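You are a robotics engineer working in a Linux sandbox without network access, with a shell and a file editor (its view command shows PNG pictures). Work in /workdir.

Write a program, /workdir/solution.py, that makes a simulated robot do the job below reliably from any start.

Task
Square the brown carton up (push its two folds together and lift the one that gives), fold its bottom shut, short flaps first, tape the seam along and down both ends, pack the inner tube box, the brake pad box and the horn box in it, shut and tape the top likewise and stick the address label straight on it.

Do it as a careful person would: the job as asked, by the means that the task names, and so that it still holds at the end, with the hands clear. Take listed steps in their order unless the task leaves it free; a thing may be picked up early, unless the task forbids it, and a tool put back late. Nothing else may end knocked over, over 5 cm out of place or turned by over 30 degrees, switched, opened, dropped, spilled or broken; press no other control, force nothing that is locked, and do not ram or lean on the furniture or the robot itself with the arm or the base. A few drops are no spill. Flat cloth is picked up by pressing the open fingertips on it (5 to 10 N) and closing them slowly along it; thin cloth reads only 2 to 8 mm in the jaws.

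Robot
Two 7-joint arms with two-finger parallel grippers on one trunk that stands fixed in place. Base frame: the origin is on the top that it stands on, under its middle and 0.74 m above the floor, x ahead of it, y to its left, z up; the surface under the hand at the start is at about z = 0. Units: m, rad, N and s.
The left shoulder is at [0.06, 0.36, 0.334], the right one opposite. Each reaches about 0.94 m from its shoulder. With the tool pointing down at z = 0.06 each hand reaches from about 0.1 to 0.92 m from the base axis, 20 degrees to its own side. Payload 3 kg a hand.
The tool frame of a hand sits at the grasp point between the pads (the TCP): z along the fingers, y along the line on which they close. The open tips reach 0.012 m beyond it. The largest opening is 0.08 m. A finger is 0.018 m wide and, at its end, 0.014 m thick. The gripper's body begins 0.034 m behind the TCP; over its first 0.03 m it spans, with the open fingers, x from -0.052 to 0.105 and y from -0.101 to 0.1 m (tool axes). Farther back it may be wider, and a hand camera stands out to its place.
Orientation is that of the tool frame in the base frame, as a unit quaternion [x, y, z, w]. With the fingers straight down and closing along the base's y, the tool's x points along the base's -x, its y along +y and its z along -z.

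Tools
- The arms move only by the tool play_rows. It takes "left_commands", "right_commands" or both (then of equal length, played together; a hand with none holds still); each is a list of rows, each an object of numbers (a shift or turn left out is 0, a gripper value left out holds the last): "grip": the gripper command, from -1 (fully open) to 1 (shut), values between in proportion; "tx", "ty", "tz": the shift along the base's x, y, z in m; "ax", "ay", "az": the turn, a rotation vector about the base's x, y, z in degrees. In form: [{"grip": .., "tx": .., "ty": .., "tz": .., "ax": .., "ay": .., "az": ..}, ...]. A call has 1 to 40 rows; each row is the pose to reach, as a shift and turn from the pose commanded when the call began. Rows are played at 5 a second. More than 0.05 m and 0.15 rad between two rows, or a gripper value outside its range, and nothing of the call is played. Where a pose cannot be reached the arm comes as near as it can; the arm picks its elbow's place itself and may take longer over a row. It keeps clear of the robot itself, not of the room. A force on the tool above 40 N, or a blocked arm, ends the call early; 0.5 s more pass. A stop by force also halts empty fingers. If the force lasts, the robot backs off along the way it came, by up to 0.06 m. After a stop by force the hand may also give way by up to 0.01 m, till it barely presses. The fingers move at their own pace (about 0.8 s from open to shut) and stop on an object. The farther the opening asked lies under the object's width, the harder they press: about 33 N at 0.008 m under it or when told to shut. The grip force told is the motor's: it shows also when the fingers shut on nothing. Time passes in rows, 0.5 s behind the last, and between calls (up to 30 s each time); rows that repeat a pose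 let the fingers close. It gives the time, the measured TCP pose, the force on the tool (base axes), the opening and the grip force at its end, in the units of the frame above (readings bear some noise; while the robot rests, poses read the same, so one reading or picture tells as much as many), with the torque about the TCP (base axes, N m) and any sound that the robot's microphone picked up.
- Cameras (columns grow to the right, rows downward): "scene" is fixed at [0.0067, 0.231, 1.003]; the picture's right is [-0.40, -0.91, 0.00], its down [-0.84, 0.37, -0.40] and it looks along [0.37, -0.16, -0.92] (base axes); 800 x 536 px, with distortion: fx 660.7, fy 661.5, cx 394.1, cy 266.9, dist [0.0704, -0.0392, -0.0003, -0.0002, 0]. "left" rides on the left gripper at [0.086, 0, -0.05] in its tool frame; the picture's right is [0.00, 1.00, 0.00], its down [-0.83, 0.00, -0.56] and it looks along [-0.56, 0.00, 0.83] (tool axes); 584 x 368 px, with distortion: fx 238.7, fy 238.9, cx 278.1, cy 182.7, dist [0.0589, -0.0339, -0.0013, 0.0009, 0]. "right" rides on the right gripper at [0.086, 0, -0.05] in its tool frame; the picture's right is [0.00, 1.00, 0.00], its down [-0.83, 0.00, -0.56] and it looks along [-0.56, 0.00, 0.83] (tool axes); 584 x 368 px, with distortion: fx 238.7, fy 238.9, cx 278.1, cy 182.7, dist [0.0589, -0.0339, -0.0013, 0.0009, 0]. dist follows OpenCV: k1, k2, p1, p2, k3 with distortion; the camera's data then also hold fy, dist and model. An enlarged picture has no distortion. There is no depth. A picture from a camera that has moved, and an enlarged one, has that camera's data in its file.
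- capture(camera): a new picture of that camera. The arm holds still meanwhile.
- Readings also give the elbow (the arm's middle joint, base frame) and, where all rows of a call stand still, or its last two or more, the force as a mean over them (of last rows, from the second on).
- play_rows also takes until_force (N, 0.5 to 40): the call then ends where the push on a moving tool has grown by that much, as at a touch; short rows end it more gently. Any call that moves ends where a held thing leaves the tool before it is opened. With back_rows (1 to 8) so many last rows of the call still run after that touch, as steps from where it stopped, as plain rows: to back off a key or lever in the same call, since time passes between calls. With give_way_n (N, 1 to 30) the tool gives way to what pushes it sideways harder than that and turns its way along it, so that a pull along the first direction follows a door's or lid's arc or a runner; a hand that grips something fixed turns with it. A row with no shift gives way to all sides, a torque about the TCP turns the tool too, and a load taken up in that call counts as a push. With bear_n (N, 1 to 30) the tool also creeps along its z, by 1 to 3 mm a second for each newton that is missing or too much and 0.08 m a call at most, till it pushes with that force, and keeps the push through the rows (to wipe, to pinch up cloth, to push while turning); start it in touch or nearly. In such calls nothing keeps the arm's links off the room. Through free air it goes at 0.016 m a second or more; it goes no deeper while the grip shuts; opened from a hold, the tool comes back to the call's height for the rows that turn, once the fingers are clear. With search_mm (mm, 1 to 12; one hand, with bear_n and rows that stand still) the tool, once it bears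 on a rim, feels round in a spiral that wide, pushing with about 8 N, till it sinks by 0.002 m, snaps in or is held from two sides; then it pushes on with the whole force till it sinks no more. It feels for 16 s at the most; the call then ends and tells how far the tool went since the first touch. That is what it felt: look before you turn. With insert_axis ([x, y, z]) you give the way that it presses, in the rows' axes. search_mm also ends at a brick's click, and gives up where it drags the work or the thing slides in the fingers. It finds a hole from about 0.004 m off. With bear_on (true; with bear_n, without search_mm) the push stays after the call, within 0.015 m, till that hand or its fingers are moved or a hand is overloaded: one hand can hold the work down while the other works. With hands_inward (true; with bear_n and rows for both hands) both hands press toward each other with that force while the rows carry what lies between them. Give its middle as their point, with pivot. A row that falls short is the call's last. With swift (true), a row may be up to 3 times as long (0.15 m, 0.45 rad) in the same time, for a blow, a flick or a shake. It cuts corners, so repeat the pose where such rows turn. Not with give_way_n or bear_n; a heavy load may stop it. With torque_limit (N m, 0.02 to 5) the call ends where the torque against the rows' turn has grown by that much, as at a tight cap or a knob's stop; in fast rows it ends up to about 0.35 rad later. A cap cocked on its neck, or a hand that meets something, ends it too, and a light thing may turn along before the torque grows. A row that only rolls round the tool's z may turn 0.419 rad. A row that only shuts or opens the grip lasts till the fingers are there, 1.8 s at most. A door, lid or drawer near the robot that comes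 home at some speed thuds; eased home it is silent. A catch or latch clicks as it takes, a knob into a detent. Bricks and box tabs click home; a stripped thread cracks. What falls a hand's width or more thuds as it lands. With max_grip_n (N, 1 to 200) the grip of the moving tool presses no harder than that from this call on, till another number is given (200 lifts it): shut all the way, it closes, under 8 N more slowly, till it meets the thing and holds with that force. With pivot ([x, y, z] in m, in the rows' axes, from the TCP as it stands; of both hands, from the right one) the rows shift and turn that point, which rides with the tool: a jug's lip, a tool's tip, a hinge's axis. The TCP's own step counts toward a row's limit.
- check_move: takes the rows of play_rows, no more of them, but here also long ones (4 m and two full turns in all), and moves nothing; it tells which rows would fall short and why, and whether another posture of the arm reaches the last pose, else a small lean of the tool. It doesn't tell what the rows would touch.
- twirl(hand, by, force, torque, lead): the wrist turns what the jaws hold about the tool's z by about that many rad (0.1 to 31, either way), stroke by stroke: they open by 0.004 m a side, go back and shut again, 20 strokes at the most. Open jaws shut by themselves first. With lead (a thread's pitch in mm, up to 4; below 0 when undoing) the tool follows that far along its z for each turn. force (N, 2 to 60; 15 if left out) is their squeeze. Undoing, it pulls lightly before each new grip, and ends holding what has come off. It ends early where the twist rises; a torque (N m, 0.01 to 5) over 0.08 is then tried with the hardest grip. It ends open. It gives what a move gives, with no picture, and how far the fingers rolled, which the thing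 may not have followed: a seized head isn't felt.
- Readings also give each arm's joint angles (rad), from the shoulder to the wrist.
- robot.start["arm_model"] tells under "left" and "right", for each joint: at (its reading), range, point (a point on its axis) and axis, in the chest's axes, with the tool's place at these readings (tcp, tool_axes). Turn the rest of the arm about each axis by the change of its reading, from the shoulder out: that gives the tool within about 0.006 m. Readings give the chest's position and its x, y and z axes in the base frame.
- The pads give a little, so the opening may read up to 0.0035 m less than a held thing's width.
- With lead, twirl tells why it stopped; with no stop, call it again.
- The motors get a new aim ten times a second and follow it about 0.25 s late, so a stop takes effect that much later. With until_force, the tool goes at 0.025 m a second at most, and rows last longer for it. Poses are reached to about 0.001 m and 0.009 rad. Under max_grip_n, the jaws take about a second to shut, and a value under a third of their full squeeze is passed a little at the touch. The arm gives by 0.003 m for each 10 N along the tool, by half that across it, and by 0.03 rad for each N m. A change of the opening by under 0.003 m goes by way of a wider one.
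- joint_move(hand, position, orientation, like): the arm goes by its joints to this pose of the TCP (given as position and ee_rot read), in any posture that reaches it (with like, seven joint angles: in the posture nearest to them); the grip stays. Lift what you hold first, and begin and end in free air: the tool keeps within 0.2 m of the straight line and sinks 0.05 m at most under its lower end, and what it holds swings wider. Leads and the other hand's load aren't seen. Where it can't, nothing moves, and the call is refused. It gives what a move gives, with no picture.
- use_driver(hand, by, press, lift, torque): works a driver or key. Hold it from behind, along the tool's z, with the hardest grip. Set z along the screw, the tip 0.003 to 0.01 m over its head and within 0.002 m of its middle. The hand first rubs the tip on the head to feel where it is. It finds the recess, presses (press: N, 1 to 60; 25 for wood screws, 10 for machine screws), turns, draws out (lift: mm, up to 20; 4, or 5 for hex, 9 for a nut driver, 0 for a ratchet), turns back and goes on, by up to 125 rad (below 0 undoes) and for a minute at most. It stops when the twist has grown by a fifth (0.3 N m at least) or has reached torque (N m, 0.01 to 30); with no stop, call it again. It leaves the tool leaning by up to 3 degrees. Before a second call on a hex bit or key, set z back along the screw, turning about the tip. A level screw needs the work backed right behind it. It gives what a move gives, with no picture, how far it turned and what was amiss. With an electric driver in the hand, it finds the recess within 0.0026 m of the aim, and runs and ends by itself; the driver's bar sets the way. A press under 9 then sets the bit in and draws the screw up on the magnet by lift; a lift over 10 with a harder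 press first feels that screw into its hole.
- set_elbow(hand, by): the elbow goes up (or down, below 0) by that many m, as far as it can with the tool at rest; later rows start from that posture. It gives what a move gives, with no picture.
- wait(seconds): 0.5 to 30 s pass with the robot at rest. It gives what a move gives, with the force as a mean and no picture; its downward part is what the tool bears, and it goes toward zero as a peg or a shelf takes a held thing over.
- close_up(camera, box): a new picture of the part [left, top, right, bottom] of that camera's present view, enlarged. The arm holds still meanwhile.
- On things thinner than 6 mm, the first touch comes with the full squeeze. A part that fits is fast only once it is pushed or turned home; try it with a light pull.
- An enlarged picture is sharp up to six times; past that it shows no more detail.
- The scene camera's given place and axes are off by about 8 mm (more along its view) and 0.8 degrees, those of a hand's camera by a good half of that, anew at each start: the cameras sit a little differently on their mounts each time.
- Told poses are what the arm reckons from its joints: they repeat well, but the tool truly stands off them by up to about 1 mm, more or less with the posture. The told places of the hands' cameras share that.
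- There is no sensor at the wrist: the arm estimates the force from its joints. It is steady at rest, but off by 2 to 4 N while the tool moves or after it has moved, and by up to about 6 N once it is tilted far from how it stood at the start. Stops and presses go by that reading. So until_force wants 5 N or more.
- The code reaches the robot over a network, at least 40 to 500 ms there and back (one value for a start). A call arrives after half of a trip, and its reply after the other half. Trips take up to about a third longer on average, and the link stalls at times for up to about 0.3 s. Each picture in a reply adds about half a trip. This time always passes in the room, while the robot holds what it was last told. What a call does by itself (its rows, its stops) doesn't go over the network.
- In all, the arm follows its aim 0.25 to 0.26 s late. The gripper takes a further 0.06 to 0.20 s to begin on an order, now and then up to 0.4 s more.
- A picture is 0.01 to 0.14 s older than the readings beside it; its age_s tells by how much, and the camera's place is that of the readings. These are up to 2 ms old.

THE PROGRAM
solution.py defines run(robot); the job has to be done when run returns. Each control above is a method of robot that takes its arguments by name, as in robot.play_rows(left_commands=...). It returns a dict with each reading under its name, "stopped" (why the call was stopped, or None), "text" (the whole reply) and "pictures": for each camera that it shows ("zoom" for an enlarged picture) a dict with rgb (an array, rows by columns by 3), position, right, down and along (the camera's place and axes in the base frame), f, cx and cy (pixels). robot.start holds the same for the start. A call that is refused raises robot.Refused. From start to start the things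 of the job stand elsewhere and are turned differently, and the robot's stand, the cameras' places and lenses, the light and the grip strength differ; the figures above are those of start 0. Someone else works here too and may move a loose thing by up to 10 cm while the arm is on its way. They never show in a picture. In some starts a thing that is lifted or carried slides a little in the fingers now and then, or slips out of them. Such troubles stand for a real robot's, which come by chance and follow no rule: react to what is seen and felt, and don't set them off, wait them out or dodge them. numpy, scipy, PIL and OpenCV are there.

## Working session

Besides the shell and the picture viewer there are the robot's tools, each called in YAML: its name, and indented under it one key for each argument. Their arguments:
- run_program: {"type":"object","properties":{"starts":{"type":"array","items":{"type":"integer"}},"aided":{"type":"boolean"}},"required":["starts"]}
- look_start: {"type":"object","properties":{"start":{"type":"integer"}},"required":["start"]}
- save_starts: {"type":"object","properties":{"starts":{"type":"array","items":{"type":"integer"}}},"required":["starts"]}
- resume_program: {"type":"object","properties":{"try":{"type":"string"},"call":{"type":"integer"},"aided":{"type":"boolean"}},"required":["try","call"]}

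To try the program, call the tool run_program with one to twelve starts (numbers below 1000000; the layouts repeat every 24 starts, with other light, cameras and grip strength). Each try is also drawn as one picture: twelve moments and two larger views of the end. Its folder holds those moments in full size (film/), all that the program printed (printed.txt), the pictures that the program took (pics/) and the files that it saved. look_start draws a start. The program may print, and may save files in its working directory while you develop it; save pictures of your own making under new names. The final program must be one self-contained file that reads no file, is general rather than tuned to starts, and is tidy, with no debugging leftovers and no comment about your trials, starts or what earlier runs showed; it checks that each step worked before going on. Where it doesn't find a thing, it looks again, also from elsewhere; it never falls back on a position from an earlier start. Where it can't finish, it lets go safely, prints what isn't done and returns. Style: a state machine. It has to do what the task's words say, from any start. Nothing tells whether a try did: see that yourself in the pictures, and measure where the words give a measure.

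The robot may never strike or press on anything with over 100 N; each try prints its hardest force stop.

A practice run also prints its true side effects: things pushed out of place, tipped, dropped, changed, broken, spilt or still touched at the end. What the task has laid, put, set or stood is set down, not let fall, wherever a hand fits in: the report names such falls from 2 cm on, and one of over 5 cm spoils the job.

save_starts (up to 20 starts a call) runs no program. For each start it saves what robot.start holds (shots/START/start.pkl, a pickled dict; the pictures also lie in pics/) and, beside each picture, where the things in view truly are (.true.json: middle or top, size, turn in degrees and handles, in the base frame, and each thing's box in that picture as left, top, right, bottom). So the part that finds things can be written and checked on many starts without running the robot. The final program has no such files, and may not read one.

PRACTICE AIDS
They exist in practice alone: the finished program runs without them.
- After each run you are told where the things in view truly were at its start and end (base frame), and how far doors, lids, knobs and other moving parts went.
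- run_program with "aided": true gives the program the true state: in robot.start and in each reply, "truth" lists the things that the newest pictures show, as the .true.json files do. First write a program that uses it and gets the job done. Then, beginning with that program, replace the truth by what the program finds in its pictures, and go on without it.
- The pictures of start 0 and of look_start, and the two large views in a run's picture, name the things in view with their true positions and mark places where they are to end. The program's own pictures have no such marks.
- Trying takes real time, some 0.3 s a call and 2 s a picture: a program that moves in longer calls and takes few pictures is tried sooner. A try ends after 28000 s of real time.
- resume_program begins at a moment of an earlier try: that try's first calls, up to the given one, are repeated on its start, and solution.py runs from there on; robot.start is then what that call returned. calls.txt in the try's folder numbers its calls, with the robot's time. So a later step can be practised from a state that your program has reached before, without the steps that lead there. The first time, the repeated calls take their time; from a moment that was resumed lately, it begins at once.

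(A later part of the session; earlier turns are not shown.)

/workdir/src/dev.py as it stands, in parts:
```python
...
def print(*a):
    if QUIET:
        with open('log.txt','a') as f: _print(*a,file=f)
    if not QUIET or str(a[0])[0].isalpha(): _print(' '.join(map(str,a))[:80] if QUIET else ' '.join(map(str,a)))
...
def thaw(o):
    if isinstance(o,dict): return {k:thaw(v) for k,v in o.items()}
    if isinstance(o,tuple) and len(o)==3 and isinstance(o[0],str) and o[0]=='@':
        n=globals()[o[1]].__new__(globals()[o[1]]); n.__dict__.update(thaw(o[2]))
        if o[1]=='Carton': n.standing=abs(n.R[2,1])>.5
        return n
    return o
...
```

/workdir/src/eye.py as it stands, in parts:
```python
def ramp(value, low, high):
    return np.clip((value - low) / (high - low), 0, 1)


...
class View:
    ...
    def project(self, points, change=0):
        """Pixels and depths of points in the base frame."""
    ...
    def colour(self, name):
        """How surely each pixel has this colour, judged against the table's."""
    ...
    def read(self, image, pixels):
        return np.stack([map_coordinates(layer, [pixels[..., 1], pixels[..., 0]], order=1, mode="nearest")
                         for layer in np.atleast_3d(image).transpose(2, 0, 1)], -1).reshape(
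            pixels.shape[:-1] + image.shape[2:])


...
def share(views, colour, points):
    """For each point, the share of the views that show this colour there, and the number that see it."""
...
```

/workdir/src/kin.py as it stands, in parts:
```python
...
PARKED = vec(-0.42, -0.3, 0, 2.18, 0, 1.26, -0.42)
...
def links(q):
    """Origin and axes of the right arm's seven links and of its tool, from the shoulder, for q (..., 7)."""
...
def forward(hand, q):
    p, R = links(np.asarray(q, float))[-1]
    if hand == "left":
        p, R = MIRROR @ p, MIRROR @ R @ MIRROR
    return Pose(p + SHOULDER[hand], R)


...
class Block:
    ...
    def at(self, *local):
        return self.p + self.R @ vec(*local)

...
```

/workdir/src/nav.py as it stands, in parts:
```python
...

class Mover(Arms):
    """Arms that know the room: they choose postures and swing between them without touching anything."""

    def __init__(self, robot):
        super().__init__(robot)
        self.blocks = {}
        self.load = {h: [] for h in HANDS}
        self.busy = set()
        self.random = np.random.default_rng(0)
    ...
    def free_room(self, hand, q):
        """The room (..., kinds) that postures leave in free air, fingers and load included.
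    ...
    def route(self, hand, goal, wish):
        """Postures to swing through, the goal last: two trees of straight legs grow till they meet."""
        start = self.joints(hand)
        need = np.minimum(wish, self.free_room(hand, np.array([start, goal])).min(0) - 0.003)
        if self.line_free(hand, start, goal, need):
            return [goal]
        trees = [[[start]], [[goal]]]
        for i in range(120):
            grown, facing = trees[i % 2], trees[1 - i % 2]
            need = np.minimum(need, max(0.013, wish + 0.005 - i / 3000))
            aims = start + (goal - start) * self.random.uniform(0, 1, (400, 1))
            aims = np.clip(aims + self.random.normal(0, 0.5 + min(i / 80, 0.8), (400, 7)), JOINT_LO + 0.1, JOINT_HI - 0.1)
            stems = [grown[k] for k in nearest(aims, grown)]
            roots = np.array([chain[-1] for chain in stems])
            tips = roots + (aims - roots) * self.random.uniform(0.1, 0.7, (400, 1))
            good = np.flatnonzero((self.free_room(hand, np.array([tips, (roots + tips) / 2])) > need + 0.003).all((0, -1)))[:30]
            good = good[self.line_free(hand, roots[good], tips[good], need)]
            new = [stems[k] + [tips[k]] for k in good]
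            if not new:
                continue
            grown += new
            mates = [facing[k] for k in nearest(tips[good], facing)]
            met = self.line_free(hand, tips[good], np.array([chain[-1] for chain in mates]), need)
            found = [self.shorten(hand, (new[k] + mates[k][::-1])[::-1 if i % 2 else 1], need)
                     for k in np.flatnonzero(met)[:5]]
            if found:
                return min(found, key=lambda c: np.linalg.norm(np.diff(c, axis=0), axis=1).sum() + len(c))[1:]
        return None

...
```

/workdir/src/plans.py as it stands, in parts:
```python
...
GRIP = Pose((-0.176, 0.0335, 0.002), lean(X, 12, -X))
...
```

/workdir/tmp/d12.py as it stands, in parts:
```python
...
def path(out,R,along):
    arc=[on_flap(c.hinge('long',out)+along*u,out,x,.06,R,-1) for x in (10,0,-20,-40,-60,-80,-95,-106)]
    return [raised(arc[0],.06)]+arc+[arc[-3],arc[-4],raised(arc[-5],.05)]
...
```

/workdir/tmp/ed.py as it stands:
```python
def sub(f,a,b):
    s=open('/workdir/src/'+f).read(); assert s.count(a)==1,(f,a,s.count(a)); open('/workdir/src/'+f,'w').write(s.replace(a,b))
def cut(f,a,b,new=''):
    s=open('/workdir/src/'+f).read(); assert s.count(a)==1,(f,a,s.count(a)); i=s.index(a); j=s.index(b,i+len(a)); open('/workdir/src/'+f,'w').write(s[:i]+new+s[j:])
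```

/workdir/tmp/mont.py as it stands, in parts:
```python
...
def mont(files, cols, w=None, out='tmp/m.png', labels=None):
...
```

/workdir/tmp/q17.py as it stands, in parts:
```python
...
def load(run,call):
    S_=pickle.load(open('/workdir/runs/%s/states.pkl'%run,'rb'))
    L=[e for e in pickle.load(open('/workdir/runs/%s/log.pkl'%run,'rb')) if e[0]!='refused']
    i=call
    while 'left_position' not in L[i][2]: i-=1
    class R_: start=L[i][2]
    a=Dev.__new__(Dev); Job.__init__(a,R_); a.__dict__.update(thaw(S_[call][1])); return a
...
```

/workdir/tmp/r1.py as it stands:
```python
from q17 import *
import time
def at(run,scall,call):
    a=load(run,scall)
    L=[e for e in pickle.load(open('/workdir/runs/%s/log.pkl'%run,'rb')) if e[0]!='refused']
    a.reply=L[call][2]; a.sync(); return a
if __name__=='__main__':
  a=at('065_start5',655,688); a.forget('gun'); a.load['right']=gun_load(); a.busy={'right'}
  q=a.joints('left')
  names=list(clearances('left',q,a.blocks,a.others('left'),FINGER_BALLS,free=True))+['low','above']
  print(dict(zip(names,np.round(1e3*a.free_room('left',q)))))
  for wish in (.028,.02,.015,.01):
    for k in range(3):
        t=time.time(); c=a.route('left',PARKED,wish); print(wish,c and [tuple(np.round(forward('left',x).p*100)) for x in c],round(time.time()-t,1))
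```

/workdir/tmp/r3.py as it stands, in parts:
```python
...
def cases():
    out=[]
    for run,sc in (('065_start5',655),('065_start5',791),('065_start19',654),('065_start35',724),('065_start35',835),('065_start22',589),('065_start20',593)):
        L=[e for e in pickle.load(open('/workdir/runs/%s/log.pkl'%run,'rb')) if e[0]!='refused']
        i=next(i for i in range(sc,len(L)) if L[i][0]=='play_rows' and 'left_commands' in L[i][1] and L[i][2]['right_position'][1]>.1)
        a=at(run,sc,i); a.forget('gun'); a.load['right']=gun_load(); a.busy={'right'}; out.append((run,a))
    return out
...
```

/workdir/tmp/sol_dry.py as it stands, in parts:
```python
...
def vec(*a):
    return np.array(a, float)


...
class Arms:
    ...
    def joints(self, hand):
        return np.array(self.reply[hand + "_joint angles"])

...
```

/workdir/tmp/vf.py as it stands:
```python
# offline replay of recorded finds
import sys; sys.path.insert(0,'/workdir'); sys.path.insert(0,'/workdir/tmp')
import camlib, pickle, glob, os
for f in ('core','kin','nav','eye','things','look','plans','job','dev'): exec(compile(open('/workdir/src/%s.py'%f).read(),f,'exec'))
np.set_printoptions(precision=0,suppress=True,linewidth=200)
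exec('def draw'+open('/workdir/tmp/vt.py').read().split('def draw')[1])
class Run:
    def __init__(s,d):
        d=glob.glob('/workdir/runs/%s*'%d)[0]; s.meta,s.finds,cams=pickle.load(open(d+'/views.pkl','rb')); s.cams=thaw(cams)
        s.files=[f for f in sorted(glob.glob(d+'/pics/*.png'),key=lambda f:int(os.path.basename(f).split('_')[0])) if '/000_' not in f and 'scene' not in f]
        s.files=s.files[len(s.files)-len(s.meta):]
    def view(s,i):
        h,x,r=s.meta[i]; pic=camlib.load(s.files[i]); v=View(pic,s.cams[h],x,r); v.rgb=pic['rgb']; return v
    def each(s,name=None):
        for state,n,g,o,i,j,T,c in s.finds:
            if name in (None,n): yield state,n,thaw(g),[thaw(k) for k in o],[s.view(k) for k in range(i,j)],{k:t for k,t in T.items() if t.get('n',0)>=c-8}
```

```bash
cd /workdir && cat > tmp/p2.py <<'E'
from ed import *
sub('nav.py','''            good = np.flatnonzero((self.free_room(hand, np.array([tips, (roots + tips) / 2])) > need + 0.003).all((0, -1)))[:30]
''','''            free = (self.free_room(hand, np.array([tips, (roots + tips) / 2])) > need + 0.003).all((0, -1))
            good = np.flatnonzero(free & elbow_up(tips))[:30]
''')
sub('nav.py','''class Mover(Arms):''','''def elbow_up(q):
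    """Whether the elbow is as high as the robot wants it at the end of a swing: over the tool, where it can be."""
    chain = links(q)
    return chain[3][0][..., 2] > np.minimum(chain[-1][0][..., 2] + 0.03, 0.3)


class Mover(Arms):''')
E
cd tmp && python3 p2.py && cat > r9.py <<'E'
from r3 import *
for run,a in cases():
    t=time.time(); s=''
    for k in range(3):
        c=a.route('left',PARKED,.028); s+=' %s'%(c and '%d/%.1f/z%.2f'%(len(c),np.linalg.norm(np.diff([a.joints('left')]+c,axis=0),axis=1).sum(),max(forward('left',q).p[2] for q in c)))
    print(run,s,'%.1f'%((time.time()-t)/3))
E
python3 r9.py
```

```text
065_start5  4/5.8/z0.56 4/4.1/z0.46 4/5.2/z0.54 5.4
065_start5  4/4.5/z0.59 4/5.6/z0.54 4/4.8/z0.51 3.6
065_start19  4/6.5/z0.47 5/5.5/z0.52 4/5.9/z0.45 4.3
065_start35  4/4.5/z0.59 4/5.6/z0.54 4/5.2/z0.50 4.5
065_start35  4/4.5/z0.59 4/5.6/z0.54 4/5.2/z0.50 4.4
065_start22  4/6.3/z0.50 4/5.1/z0.54 4/6.1/z0.65 5.4
065_start20  4/3.3/z0.56 4/3.5/z0.55 3/2.7/z0.52 1.4
```

```bash
cd /workdir && tail -8 runs/065_start15/log.txt | cut -c1-260; python3 tmp/lr.py 065_start15 0 243 272 right gun | cut -c1-250
```

```text
 (268,8,3 a88 m0.00) err(-0.5,1.3,0.8,-0.0 a0) fl[90 90 90 90]/[90 90 90 90]
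506 fold_long:
fold_long: the gun is not to be seen
 (268,8,3 a88 m0.00) err(-0.6,1.3,0.8,-0.0 a0) fl[90 90 90 90]/[90 90 90 90]
582 fold_long:
fold_long: the gun is not to be seen
Not done: the step fold_long and those after it.
 (268,8,3 a88 m0.00) err(-0.6,1.2,0.8,-0.0 a0) fl[90 90 90 90]/[90 90 90 90]
243 joint r[ 388 -160 616] z[ 7 47 -88] F[-2 1 -6] w22.0 C[268 6 131] 2.0 [90 90 90 90] gun[ 429 -157 608] y-21.0 t35
244 joint r[263 194 422] z[-98 -4 20] F[-0 1 -6] w22.0 C[268 6 131] 2.0 [90 90 90 90] gun[245 212 390] y178.0 t115
245 wait r[264 194 423] z[-98 -4 21] F[-0 -0 -4] w22.0 C[268 6 131] 2.0 [90 90 90 90] gun[245 212 390] y178.0 t115
247 joint r[264 194 423] z[-97 -3 -23] F[ 1 0 -7] w22.0 C[268 6 131] 2.0 [90 90 90 90] gun[261 213 386] y87.0 t90
248 wait r[264 194 422] z[-97 -3 -23] F[ 1 0 -6] w22.0 C[268 6 131] 2.0 [90 90 90 90] gun[261 213 386] y91.0 t90
250 play_ r[265 156 317] z[-97 1 -23] F[-2 -0 -6] w22.0 C[268 6 131] 2.0 [90 90 90 90] gun[262 180 284] y90.0 t90
251 play_ r[266 131 318] z[-97 2 -23] F[ 0 5 -6] w22.0 C[268 6 131] 2.0 [90 90 90 90] gun[263 156 285] y90.0 t90
252 play_ r[266 129 318] z[-97 2 -23] F[-0 5 -6] w22.0 C[268 6 131] 2.0 [90 90 90 90] gun[263 154 286] y90.0 t90 rip
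253 play_ r[265 152 378] z[-97 -4 -24] F[-1 2 -7] w22.0 C[268 6 131] 2.0 [90 90 90 90] gun[263 168 339] y-63.0 t89 rip
254 play_ r[265 154 373] z[-97 -4 -23] F[ 0 3 12] w22.0 C[268 6 131] 2.0 [90 90 90 90] gun[263 169 334] y-72.0 t89 rip
255 play_ r[266 126 373] z[-97 -4 -23] F[-0 4 8] w22.0 C[268 6 131] 2.0 [90 90 90 90] gun[264 142 334] y-76.0 t89 rip
256 play_ r[266 126 373] z[-97 -4 -23] F[0 3 9] w22.0 C[268 6 131] 2.0 [90 90 90 90] gun[264 142 334] y-76.0 t89
257 joint r[266 126 373] z[-97 -4 -23] F[0 2 9] w22.0 C[268 6 131] 2.0 [90 90 90 90] gun[264 142 334] y-76.0 t89
258 joint r[266 126 373] z[-97 -4 -23] F[-1 3 8] w22.0 C[268 5 131] 2.0 [90 90 90 90] gun[264 142 334] y-76.0 t89
259 joint r[266 126 373] z[-97 -4 -23] F[-0 3 8] w22.0 C[268 5 131] 2.0 [90 90 90 90] gun[263 142 334] y-75.0 t89
260 joint r[266 126 373] z[-97 -4 -23] F[-1 3 9] w22.0 C[268 5 131] 2.0 [90 90 90 90] gun[263 142 334] y-75.0 t89
261 play_ r[ 277 -202 339] z[-98 14 -16] F[-1 0 0] w22.4 C[267 5 131] 2.1 [90 90 90 90] gun[ 274 -163 327] y92.0 t90 rip, rip, rip, rip, rip
262 joint r[ 277 -202 339] z[-98 14 -16] F[-0 2 0] w22.4 C[267 5 131] 2.2 [90 90 90 90] gun[ 274 -163 327] y92.0 t90
263 play_ r[ 277 -202 339] z[-98 14 -16] F[-0 2 0] w22.4 C[267 5 131] 2.2 [90 90 90 90] gun[ 274 -163 327] y92.0 t90
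264 play_ r[ 277 -202 339] z[-98 14 -16] F[-0 2 0] w22.4 C[267 5 131] 2.2 [90 90 90 90] gun[ 274 -163 327] y92.0 t90
265 play_ r[ 277 -202 339] z[-98 14 -16] F[0 1 0] w22.4 C[268 5 131] 2.1 [90 90 90 90] gun[ 274 -163 327] y92.0 t90
266 play_ r[ 279 -270 299] z[-98 18 -10] F[-1 0 -3] w0.0 C[269 6 132] 3.1 [90 90 90 90] snap stopped in row 17 (right hand): the held thing left the tool; the commanded pose
267 play_ r[ 279 -270 299] z[-98 18 -10] F[-2 0 -3] w0.0 C[269 6 132] 3.1 [90 90 90 90]
268 play_ r[ 279 -270 298] z[-98 18 -10] F[-1 -0 -3] w20.1 C[269 6 132] 3.1 [90 90 90 90]
269 play_ r[ 279 -270 393] z[-98 18 -10] F[-2 1 -2] w20.1 C[269 6 132] 3.1 [90 90 90 90]
270 joint r[ 279 -270 394] z[-98 18 -10] F[-1 -1 -1] w20.1 C[269 7 132] 3.1 [90 90 90 90] gun[ 268 -208 85] y-82.0 t90
271 wait r[ 279 -270 394] z[-98 18 -10] F[-1 -1 -1] w20.1 C[269 7 132] 3.1 [90 90 90 90] gun[ 268 -208 85] y-82.0 t90
```

```bash
cd /workdir && cat > tmp/s30.py <<'E'
import pickle,glob,numpy as np,os
np.set_printoptions(precision=0,suppress=True,linewidth=200)
tot=0
for d in sorted(glob.glob('/workdir/runs/0[56]*')):
    try: L=[e for e in pickle.load(open(d+'/log.pkl','rb')) if e[0]!='refused']
    except Exception: continue
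    if len(L)<150: continue
    tot+=len(L); t0={}; w={}; T={}; last={}
    for i,(n,k,r) in enumerate(L):
        for t in r.get('truth',[]): T[t['name']]=t
        if 'left_width' not in r: continue
        for h in ('left','right'):
            ww=r[h+'_width']; held=ww>.012 and r[h+'_grip_force']>10
            if held and h not in t0: t0[h]=r['clock']; w[h]=ww
            if h in t0 and not held:
                if ww<.005:
                    nm={22:'red tape gun',51:'inner tube box',46:'brake pad box',45:'brake pad box',55:'horn box',54:'horn box'}.get(round(w[h]*1e3),'?')
                    after=[t for e in L[i+3:i+60] for t in e[2].get('truth',[]) if t['name']==nm][-1:]
                    after=[t for e in L[i+3:i+60] for t in e[2].get('truth',[]) if t['name']==nm][:1]
                    print(os.path.basename(d),i,n[:5],h[0],nm[:9],'%.0f-%.0fs'%(last[h]-t0[h],r['clock']-t0[h]),np.array(r[h+'_position'])*100,[(np.array(t['centre'])*1e3,t.get('yaw'),t.get('tilt')) for t in after])
                del t0[h]
            last[h]=r['clock']
print(tot/950)
E
python3 tmp/s30.py | sed 's/array//'
```

```text
057_start12 258 joint r red tape  5-8s [ 45. -43.  23.] [(([ 468., -439.,   29.]), -52.0, 0)]
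058_start12 402 play_ l inner tub 0-2s [52. 42. 15.] [(([517., 419.,  25.]), 90.0, 0)]
060_start1 548 play_ l horn box 0-2s [37. 39. 13.] [(([364., 389.,  23.]), -121.0, 0)]
060_start12 47 play_ l brake pad 0-2s [25. 38. 11.] [(([228., 378.,  15.]), -122.0, 0)]
060_start2 605 play_ r red tape  3-4s [ 37. -35.  13.] [(([ 384., -362.,   29.]), 3.0, 0)]
061_start17 593 joint r red tape  10-12s [28. 20. 35.] [(([226., 404.,  49.]), -89.0, 90)]
061_start7 126 joint l inner tub 2-8s [42. 47. 15.] [(([418., 473.,  25.]), 92.0, 0)]
061_start7 171 play_ r red tape  4-6s [ 32. -42.  17.] [(([ 333., -431.,   29.]), 7.0, 0)]
061_start7 214 joint l horn box 2-5s [52. 38. 14.] [(([455., 341.,  23.]), 96.0, 0)]
061_start8 721 joint r red tape  70-71s [ 35. -33.  37.] [(([ 259., -244.,   29.]), -17.0, 0)]
061_start9 419 joint r inner tub 2-4s [ 60. -53.  31.] [(([ 646., -478.,   25.]), 134.0, 0)]
061_start9 627 play_ r red tape  1-2s [ 34. -40.   6.] [(([ 386., -384.,   29.]), -1.0, 0)]
065_start15 266 play_ r red tape  52-56s [ 28. -27.  30.] [(([ 268., -208.,   85.]), -82.0, 90)]
065_start19 460 play_ l brake pad 0-3s [31. 53. 13.] [(([316., 532.,  15.]), 7.0, 0)]
32.70315789473684
```

```bash
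cd /workdir && ls runs/065_start15/ runs/065_start15/film | head -30; cat tmp/mont.py; cat src/eye.py
```

```text
runs/065_start15/:
calls.txt
film
film.png
log.pkl
log.txt
pics
printed.txt
solution.py
states.pkl
views.pkl

runs/065_start15/film:
00_0s.png
01_38s.png
02_86s.png
03_135s.png
04_204s.png
05_295s.png
06_369s.png
07_514s.png
08_707s.png
09_872s.png
10_1027s.png
11_1174s.png
import cv2, numpy as np, sys
def mont(files, cols, w=None, out='tmp/m.png', labels=None):
    ims=[cv2.imread(f) if isinstance(f,str) else f for f in files]
    if w is None: w=ims[0].shape[1]
    r=[]
    for i,im in enumerate(ims):
        h=int(round(im.shape[0]*w/im.shape[1]))
        im=cv2.resize(im,(w,h),interpolation=cv2.INTER_AREA if w<im.shape[1] else cv2.INTER_CUBIC)
        lab=labels[i] if labels else (files[i].split('/')[-1] if isinstance(files[i],str) else str(i))
        cv2.putText(im,lab,(4,16),0,0.5,(0,0,0),3);cv2.putText(im,lab,(4,16),0,0.5,(0,255,255),1)
        r.append(im)
    H=max(i.shape[0] for i in r)
    r=[np.pad(i,((0,H-i.shape[0]),(0,0),(0,0))) for i in r]
    while len(r)%cols: r.append(np.zeros_like(r[0]))
    cv2.imwrite(out,np.vstack([np.hstack(r[i:i+cols]) for i in range(0,len(r),cols)]))
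if __name__=='__main__':
    mont(sys.argv[4:],int(sys.argv[2]),int(sys.argv[3]),sys.argv[1])


def ramp(value, low, high):
    return np.clip((value - low) / (high - low), 0, 1)


class Camera:
    """What has been learnt of a hand's camera: how it sits off its told place, and the table's colour in it."""

    def __init__(self):
        self.mount = np.zeros(6)
        self.table = None


class View:
    """A picture, its camera's place, and how far off the robot's own parts block it."""

    def __init__(self, picture, camera, centres, radii):
        self.camera = camera
        self.p = np.array(picture["position"], float)
        self.R = np.column_stack([picture[k] for k in ("right", "down", "along")])
        self.focal = vec(picture["f"], picture.get("fy", picture["f"]))
        self.middle = vec(picture["cx"], picture["cy"])
        self.dist = picture.get("dist", np.zeros(5))
        red, green, blue = np.log(cv2.GaussianBlur(np.float32(picture["rgb"]), (0, 0), 0.6) + 4).transpose(2, 0, 1)
        self.tone = np.stack([red - green, blue - green, green], -1)
        self.maps = {}
        rows, columns = np.mgrid[0:green.shape[0]:4, 0:green.shape[1]:4]
        rays = np.stack([(columns - self.middle[0]) / self.focal[0], (rows - self.middle[1]) / self.focal[1],
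                         np.ones(rows.shape)], -1)
        centres = (centres - self.p) @ self.R
        along = rays / np.linalg.norm(rays, axis=-1, keepdims=True) @ centres.T
        hit = (along > 0) & ((centres ** 2).sum(1) - along ** 2 < radii ** 2)
        self.clear = np.where(hit, centres[:, 2], 9.0).min(-1)

    def project(self, points, change=0):
        """Pixels and depths of points in the base frame."""
        mount = self.camera.mount + change
        q = (points - self.p) @ self.R - mount[3:]
        q = q - np.cross(mount[:3], q)
        depth = q[..., 2]
        x, y = (np.clip(q[..., k] / np.maximum(depth, 0.01), -1.5, 1.5) for k in (0, 1))
        k1, k2, p1, p2, k3 = self.dist
        r2 = x * x + y * y
        gain = 1 + k1 * r2 + k2 * r2 ** 2 + k3 * r2 ** 3
        bent = np.stack([x * gain + 2 * p1 * x * y + p2 * (r2 + 2 * x * x),
                         y * gain + p1 * (r2 + 2 * y * y) + 2 * p2 * x * y], -1)
        return bent * self.focal + self.middle, np.where(r2 < 2.2, depth, -1.0)

    def sees(self, pixels, depth):
        size = np.array(self.tone.shape[1::-1])
        inside = ((pixels > 3) & (pixels < size - 4)).all(-1) & (depth > 0.02)
        cell = np.clip(pixels / 4 + 0.5, 0, np.array(self.clear.shape[::-1]) - 1).astype(int)
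        return inside & (depth < self.clear[cell[..., 1], cell[..., 0]])

    def colour(self, name):
        """How surely each pixel has this colour, judged against the table's."""
        if name not in self.maps:
            u, v, light = (self.tone - self.camera.table).transpose(2, 0, 1)
            warm, off = 0.63 * u - 0.78 * v, 0.78 * u + 0.63 * v
            self.maps[name] = np.float32({
                "warmth": lambda: warm,
                "brown": lambda: ramp(warm, 0.28, 0.42) * ramp(abs(off), 0.24, 0.14),
                "white": lambda: ramp(warm, 0.06, 0.16) * ramp(warm, 0.42, 0.32) * ramp(abs(off), 0.2, 0.1)
                * ramp(light, -0.2, 0.1),
                "red": lambda: ramp(off, 0.15, 0.4),
                "dark": lambda: ramp(light, -1.6, -2.2),
                "green": lambda: ramp(off, -0.15, -0.35) * ramp(v, 0.0, -0.15) * ramp(u, 0.05, -0.1),
                "blue": lambda: ramp(warm, -0.12, -0.35) * ramp(v, 0.05, 0.2),
                "not table": lambda: np.maximum(ramp(np.hypot(u, v), 0.1, 0.26), ramp(light, 0.35, 0.55)),
            }[name]())
        return self.maps[name]

    def read(self, image, pixels):
        return np.stack([map_coordinates(layer, [pixels[..., 1], pixels[..., 0]], order=1, mode="nearest")
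                         for layer in np.atleast_3d(image).transpose(2, 0, 1)], -1).reshape(
            pixels.shape[:-1] + image.shape[2:])


def learn_table(views):
    """Find the table's colour in one camera's views: the commonest among the bluer ones in front of the robot."""
    floor = np.stack(np.meshgrid(np.arange(0.15, 0.5, 0.01), np.arange(-0.3, 0.45, 0.01), 0), -1).reshape(-1, 3)
    tones = []
    for view in views:
        pixels, depth = view.project(floor)
        tones.append(view.read(view.tone, pixels[view.sees(pixels, depth)]))
    tones = np.concatenate(tones)
    table = np.median(tones[np.argsort(tones[:, 0] - tones[:, 1])[:len(tones) // 3]], 0)
    for _ in range(5):
        table = np.median(tones[np.linalg.norm(tones[:, :2] - table[:2], axis=1) < 0.08], 0)
    views[0].camera.table = table


def share(views, colour, points):
    """For each point, the share of the views that show this colour there, and the number that see it."""
    total, count = 0.0, 0
    for view in views:
        pixels, depth = view.project(points)
        seen = view.sees(pixels, depth)
        total, count = total + seen * view.read(view.colour(colour), pixels), count + seen
    return total / np.maximum(count, 1), count


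def cuboid(low, high):
    return np.array(list(itertools.product(*zip(low, high))), float)


class Thing:
    """A thing on the table, as convex parts in its own axes; colour tells it from others, edge from what is behind it."""

    slack = vec(0.05, 0.05, 0.5)
    beside = ()
    solids = {}
    match = 0.0

    def __init__(self, parts, colour, edge=None, p=(0, 0, 0), R=np.eye(3)):
        self.parts, self.colour, self.edge = parts, colour, edge or colour
        self.p, self.R = np.array(p, float), np.array(R, float)

    @property
    def yaw(self):
        return math.atan2(self.R[1, 0], self.R[0, 0])

    def at(self, *local):
        return self.p + self.R @ vec(*local)

    def placed(self, p, R):
        new = copy.copy(self)
        new.p, new.R = np.array(p, float), np.array(R, float)
        return new

    def varied(self, change):
        return self.placed(self.p + vec(*change[:2], 0), turn(Z, change[2]) @ self.R)

    def mishaps(self):
        """What else the thing may be like after a step that went wrong."""
        return []

    def corners(self):
        return self.p + np.concatenate(self.parts) @ self.R.T

    def points(self):
        """Points along the edges and diagonals of its parts."""
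        a, b = np.array([pair for part in self.parts for pair in itertools.combinations(part, 2)]).swapaxes(0, 1)
        return self.p + np.concatenate([a + t * (b - a) for t in np.linspace(0, 1, 6)]) @ self.R.T

    def block(self):
        local = np.concatenate(self.parts)
        return Block(self.at(*(local.min(0) + local.max(0)) / 2), self.R, np.ptp(local, axis=0))

    def blocks(self, name):
        """The blocks that stand for it in planning."""
        return {key: Block(self.at(*b.p), self.R @ b.R, b.size) for key, b in self.solids.items()} or {name: self.block()}


def search(views, thing, reach, turns, avoid=(), cell=0.006):
    """The thing, shifted by up to reach (x, y) and turned by one of turns to where its colour fills it best."""
    inner = np.array([0.45 * (a + b) + 0.1 * part.mean(0) for part in thing.parts
                      for a, b in itertools.combinations_with_replacement(part, 2)])
    inner = np.unique(np.round(inner / 0.008), axis=0) * 0.008
    signs = [1] * len(inner) + [-1] * len(thing.beside)
    inner = np.array([*inner, *thing.beside]) @ thing.R.T
    steps = np.round(np.array(reach) / cell).astype(int)
    rim = int(np.linalg.norm(inner[:, :2], axis=1).max() / cell) + 2
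    xs, ys = (thing.p[k] + cell * np.arange(-steps[k] - rim, steps[k] + rim + 1) for k in (0, 1))
    heights, level = np.unique(np.round((thing.p[2] + inner[:, 2]) / 0.015) * 0.015, return_inverse=True)
    grid = np.stack(np.meshgrid(heights, xs, ys, indexing="ij"), -1)[..., [1, 2, 0]]
    filled, count = share(views, thing.colour, grid)
    if thing.edge != thing.colour:
        filled = 0.6 * filled + 0.4 * share(views, thing.edge, grid)[0]
    filled = (filled * count + 0.3) / (count + 1)
    for block in avoid:
        filled[block.distance(grid) < 0] = 0
    best = (-math.inf, None)
    for angle in turns:
        cells = np.round(inner @ turn(Z, rad(angle)).T / cell).astype(int) + rim
        score = sum(sign * filled[k, i:i + 2 * steps[0] + 1, j:j + 2 * steps[1] + 1]
                    for sign, k, (i, j, _) in zip(signs, level, cells))
        if score.max() > best[0]:
            shift = cell * (np.unravel_index(score.argmax(), score.shape) - steps)
            best = (score.max(), np.pad([*shift, rad(angle)], (0, len(thing.slack) - 3)))
    return thing.varied(best[1])


def cover(views, thing):
    """How many cells of the views the thing covers that have its colour, less those that do not."""
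    total = 0.0
    for view in views:
        pixels, depth = view.project(thing.corners())
        mask = np.zeros(view.clear.shape, np.uint8)
        for part in np.split(pixels, np.cumsum([len(part) for part in thing.parts])[:-1]):
            cv2.fillConvexPoly(mask, cv2.convexHull(np.int32(4 * part)), 1, shift=4)
        total += ((2 * view.colour(thing.colour)[::4, ::4] - 1) * mask)[view.clear > depth.mean()].sum()
    return total


def outline(view, thing):
    """Points on the thing's outline in a view: the two corners that each lies between, how far along, its normal."""
    pixels, depth = view.project(thing.corners())
    hulls, first = [], 0
    for part in thing.parts:
        own = slice(first, first + len(part))
        if depth[own].min() > 0.02:
            a = first + cv2.convexHull(np.float32(pixels[own]), returnPoints=False)[:, 0]
            side = pixels[np.roll(a, -1)] - pixels[a]
            length = np.linalg.norm(side, axis=1) + 1e-9
            hulls.append((a, np.roll(a, -1), side[:, ::-1] * (1, -1) / length[:, None], length))
        first += len(part)
    if not hulls:
        return np.zeros(0, int), np.zeros(0, int), np.zeros((0, 1)), np.zeros((0, 2))
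    a, b, normal, length = map(np.concatenate, zip(*hulls))
    count = np.round(length / 5).astype(int)
    t = np.concatenate([(np.arange(n) + 0.5) / max(n, 1) for n in count])[:, None]
    a, b, normal = (np.repeat(v, count, 0) for v in (a, b, normal))
    outside = pixels[a] + t * (pixels[b] - pixels[a]) + 0.3 * normal
    keep = np.all([(outside @ n.T - (pixels[c] * n).sum(1)).max(1) > 0 for c, _, n, _ in hulls], 0)
    return a[keep], b[keep], t[keep], normal[keep]


def edges(view, colour, pixels, normal, span):
    """How far out along each normal the colour ends, and how clearly."""
    s = np.arange(-span - 3, span + 3.1, 0.5)
    profile = view.read(view.colour(colour), pixels[:, None] + s[:, None] * normal[:, None])
    summed = np.cumsum(profile, 1)
    inner, outer = (summed[:, 6:-6] - summed[:, :-12]) / 6, (summed[:, 12:] - summed[:, 6:-6]) / 6
    k = ((inner - outer) * (1 - 0.3 * (s[6:-6] / span) ** 2)).argmax(1)
    row = np.arange(len(k))
    drop = np.maximum(-np.diff(profile, axis=1), 0)[row[:, None], k[:, None] + np.arange(3, 10)]
    return s[k + 3] + 0.25 + 0.5 * (drop @ np.arange(7)) / (drop.sum(1) + 1e-6), (inner - outer)[row, k]


def fit(views, things, cameras=(), spans=(12, 8, 5, 3, 2, 2)):
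    """Fit the things' outlines to the views, and with them the mounts of these cameras.

    Each thing comes back with its match: the share of its visible outline that lies on an edge.
    """
    slack = np.concatenate([np.append(t.slack, 0.7) for t in things] + [[0.008] * 3 + [0.005] * 3] * len(cameras))
    starts = np.cumsum([0] + [len(t.slack) + 1 for t in things] + [6] * len(cameras))
    state = np.zeros(len(slack))
    state[starts[len(things)]:] = np.ravel([c.mount for c in cameras])
    for span in spans:
        H, g = np.diag(slack ** -2.0), -state / slack ** 2
        found = []
        for thing, i, j in zip(things, starts, starts[1:]):
            now = thing.varied(state[i:j - 1])
            corners = np.array([now.corners()] + [thing.varied(state[i:j - 1] + d).corners()
                                                  for d in np.diag(1e-3 * thing.slack)])
            hits = shown = 0
            for view in views:
                a, b, t, normal = outline(view, now)
                points = corners[:, a] + t * (corners[:, b] - corners[:, a])
                pixels, depth = view.project(points)
                seen = view.sees(pixels[0] + 3 * normal, depth[0]) & view.sees(pixels[0], depth[0])
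                if not seen.any():
                    continue
                points, pixels, normal = points[0, seen], pixels[:, seen], normal[seen]
                offset, clear = edges(view, thing.edge, pixels[0], normal, span)
                offset -= state[j - 1]
                J = np.zeros((len(offset), len(state)))
                J[:, i:j - 1] = ((pixels[1:] - pixels[0]) * normal).sum(-1).T / (1e-3 * thing.slack)
                J[:, j - 1] = 1
                if view.camera in cameras:
                    k = starts[len(things) + cameras.index(view.camera)]
                    J[:, k:k + 6] = np.array([((view.project(points, d)[0] - pixels[0]) * normal).sum(-1)
                                              for d in 1e-5 * np.eye(6)]).T / 1e-5
                weight = ramp(clear, 0.25, 0.6) / (1 + (offset / (0.35 * span)) ** 2) / (0.5 * span) ** 2
                H, g = H + (J.T * weight) @ J, g + (J.T * weight) @ offset
                hits, shown = hits + np.sum((clear > 0.35) & (abs(offset) < 1.5)), shown + len(offset)
            found.append(hits / (shown + 10))
        state = state + np.linalg.solve(H, g)
        for camera, k in zip(cameras, starts[len(things):]):
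            camera.mount = state[k:k + 6]
    out = [thing.varied(state[i:j - 1]) for thing, i, j in zip(things, starts, starts[1:])]
    for thing, match in zip(out, found):
        thing.match = match
    return out
```

```bash
cd /workdir && ls runs/065_start15/pics | grep png | sed -n '60,75p' | tr '\n' ' '; cat > tmp/g1.py <<'E'
from vf import *
from mont import mont
def crops(run,first,n,c,size=.2,most=6):
    R=Run(run); out=[]
    for i in range(first,min(first+n,len(R.files))):
        v=R.view(i); px,d=v.project(np.array([c]))
        if d[0]>0 and (px[0]>60).all() and (px[0]<(524,308)).all() and d[0]<.55:
            r=int(size*240/d[0]); im=np.pad(v.rgb,((200,200),(200,200),(0,0))); u,w=np.int32(px[0])+200; out.append((i,cv2.resize(im[w-r:w+r,u-r:u+r,::-1],(330,330),interpolation=cv2.INTER_CUBIC)))
    return out[:most]
if __name__=='__main__':
  ims=[]
  for run,c in (('065_start15',(.268,-.208,.085)),('061_start17',(.226,.404,.049))):
    R=Run(run); i=[f[4] for f in R.finds if f[1]=='gun'][-1]; o=crops(run,i,30,vec(*c),most=4); print(run,[k for k,_ in o]); ims+=[m for _,m in o]
  mont(ims,4,330,'/workdir/tmp/m.png')
E
cd tmp && python3 g1.py
```

```text
355_left.png 359_left.png 362_right.png 366_right.png 372_right.png 375_left.png 380_left.png 383_left.png 393_left.png 399_right.png 405_right.png 411_right.png 416_right.png 421_right.png 424_right.png 427_right.png 065_start15 [120, 121, 122, 123]
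061_start17 [135, 136, 141, 142]
```

View /workdir/tmp/m.png

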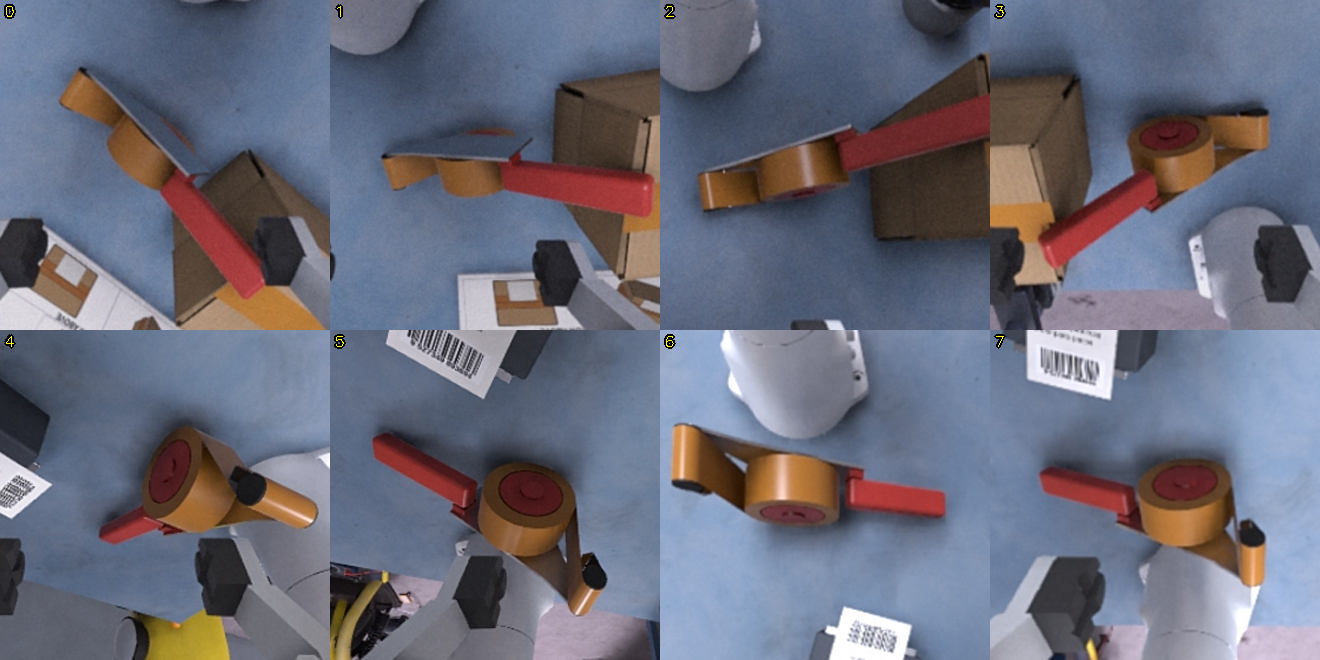

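```bash
cd /workdir && ls runs | grep -E "^05[3-5]" | tr '\n' ' '; cat > tmp/g2.py <<'E'
from g1 import *
ims=[]
for run,c,ks in (('065_start15',(.268,-.208,.085),(121,123)),('061_start17',(.226,.404,.049),(136,141))):
    R=Run(run)
    for i in ks:
        v=R.view(i); px,d=v.project(np.array([c])); r=int(.2*240/d[0]); u,w=np.int32(px[0])+200
        a,b,l=(v.tone-v.camera.table).transpose(2,0,1); warm=.63*a-.78*b; off=.78*a+.63*b
        for m in (np.dstack([ramp(warm,.3,.8),ramp(warm,.8,1.3),ramp(warm,1.3,1.8)]),):
            im=np.pad(np.uint8(m*255),((200,200),(200,200),(0,0))); ims.append(cv2.resize(im[w-r:w+r,u-r:u+r],(330,330),interpolation=cv2.INTER_NEAREST))
# top view, rectified, of a normally lying gun
R=Run('065_start3')
for st,n,g,o,views,T in R.each('gun'):
    for v,z in ((views[0],-.027),(views[1],-.027)):
        G=np.stack(np.meshgrid(np.linspace(-.31,.02,660),np.linspace(.13,-.035,330),z),-1)[:,:,0]
        im=v.read(np.float32(v.rgb),v.project(g.p+G@g.R.T)[0]); im=np.uint8(np.clip(im*1.3,0,255))[...,::-1].copy()
        for x in np.arange(-.3,.01,.05): cv2.line(im,(int((x+.31)*2000),0),(int((x+.31)*2000),330),(0,255,0),1)
        for y in (0,.05,.1): cv2.line(im,(0,int((.13-y)*2000)),(660,int((.13-y)*2000)),(0,255,0),1)
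        ims+=[im[:,:330].copy(),im[:,330:].copy()]
    break
mont(ims,4,330,'/workdir/tmp/m.png')
L=[e for e in pickle.load(open('/workdir/runs/065_start3/log.pkl','rb')) if e[0]!='refused']
np.set_printoptions(precision=3)
for n,k,r in L:
    if n=='wait' and abs(r['right_width']-.022)<.001 and r['right_position'][2]>.1:
        Rm=Rot.from_quat(r['right_ee_rot']).as_matrix()@GRIP.R.T; print(np.array(r['right_wrist_force'])@Rm,np.array(r['right_moment'])@Rm)
E
cd tmp && python3 g2.py
```

```text
053_start7 054_start7 055_start7 [-0.526 -0.888 -5.602] [-0.219  0.298  0.009]
[-0.371 -0.631 -4.699] [-0.256  0.203 -0.07 ]
[ 3.89  -3.479  2.121] [ 0.538 -0.082 -0.232]
[-1.067  1.011 -4.702] [-0.249  0.034 -0.091]
[ 4.384 -1.847  3.546] [ 0.349 -0.242 -0.224]
```

View /workdir/tmp/m.png

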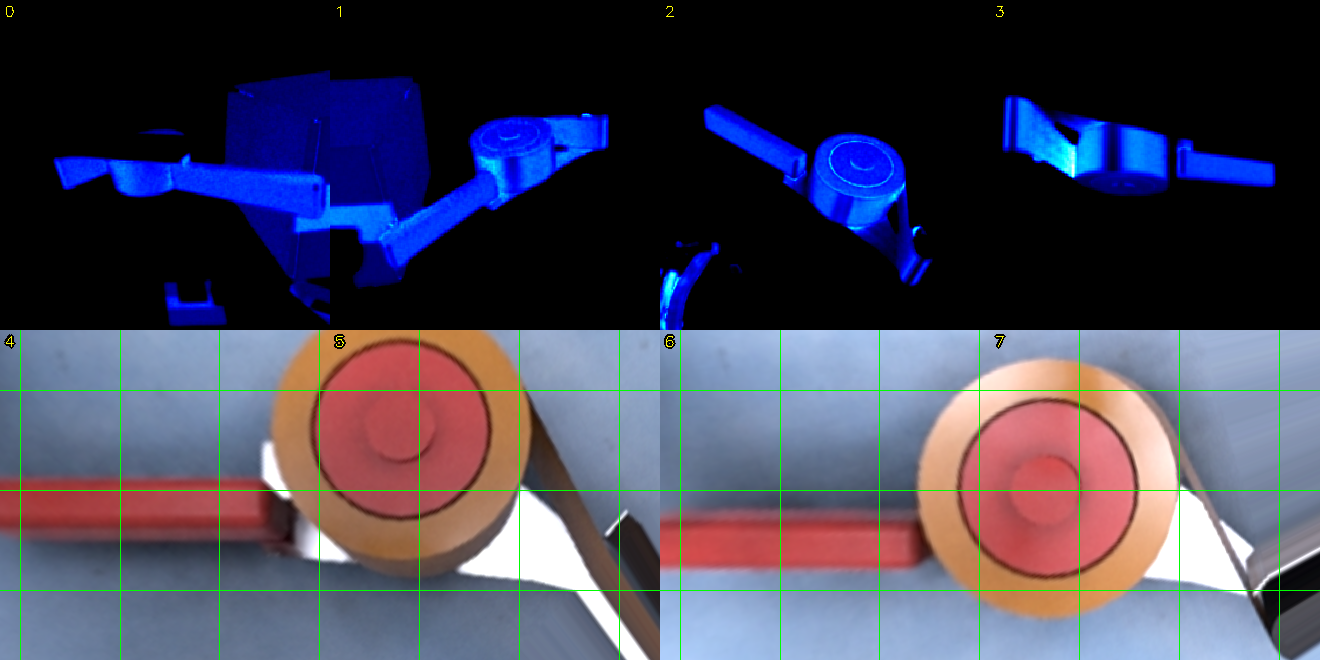

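```bash
cd /workdir && cat > tmp/g3.py <<'E'
from g1 import *
np.set_printoptions(precision=2)
# warmth of handle, roll top, roll side, carton in several starts
for run in sorted(os.path.basename(d) for d in glob.glob('/workdir/runs/06[15]_*')):
    R=Run(run+'') if 0 else None
    d='/workdir/runs/'+run; R=Run.__new__(Run); R.meta,R.finds,cams=pickle.load(open(d+'/views.pkl','rb')); R.cams=thaw(cams)
    R.files=[f for f in sorted(glob.glob(d+'/pics/*.png'),key=lambda f:int(os.path.basename(f).split('_')[0])) if '/000_' not in f and 'scene' not in f]; R.files=R.files[len(R.files)-len(R.meta):]
    st,n,g,o,views,T=next(R.each('gun')); s=run[4:]
    P={'handle':[g.at(x,.0335,.015) for x in np.linspace(-.28,-.19,10)],'ring':[g.at(-.103+.046*math.cos(a),.06+.046*math.sin(a),.025) for a in np.arange(12)/2]}
    for k,p in P.items():
        w=np.concatenate([share([v],'warmth',np.array(p))[0] for v in views]); w=w[w!=0]; s+=' %s %s'%(k,np.percentile(w,(15,50)) if len(w) else '')
    f=[f for f in R.finds if f[1]=='carton'][3]; v=R.view(f[4]); w=v.colour('warmth')[v.colour('brown')>.9]; s+=' carton %s'%np.percentile(w,(50,90,98))
    print(s)
E
cd tmp && python3 g3.py | tail -16
```

```text
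start6 handle [0.69 0.72] ring [0.4  0.82] carton [0.51 0.61 0.81]
start7 handle [0.76 0.8 ] ring [0.53 0.74] carton [0.54 0.59 0.86]
start8 handle [0.69 0.74] ring [0.66 0.87] carton [0.5  0.58 0.77]
start9 handle [0.65 0.7 ] ring [0.46 0.86] carton [0.49 0.58 0.84]
start15 handle [0.69 0.8 ] ring [0.39 0.66] carton [0.49 0.58 0.82]
start16 handle [0.69 0.72] ring [0.5  0.81] carton [0.5  0.6  0.85]
start19 handle [0.64 0.67] ring [0.48 0.83] carton [0.54 0.63 0.85]
start20 handle [0.54 0.66] ring [0.52 0.76] carton [0.51 0.59 0.81]
start22 handle [0.74 0.8 ] ring [0.65 0.85] carton [0.54 0.62 0.77]
start23 handle [0.65 0.68] ring [0.46 0.72] carton [0.5  0.57 0.87]
start3 handle [0.51 0.67] ring [0.41 0.7 ] carton [0.49 0.59 0.78]
start31 handle [0.73 0.8 ] ring [0.52 0.75] carton [0.5  0.59 0.82]
start35 handle [0.59 0.66] ring [0.48 0.69] carton [0.53 0.57 0.88]
start41 handle [0.67 0.69] ring [0.64 0.85] carton [0.5  0.57 0.87]
start5 handle [0.59 0.68] ring [0.61 0.82] carton [0.49 0.57 0.81]
start6 handle [0.68 0.71] ring [0.4  0.82] carton [0.5  0.6  0.81]
```

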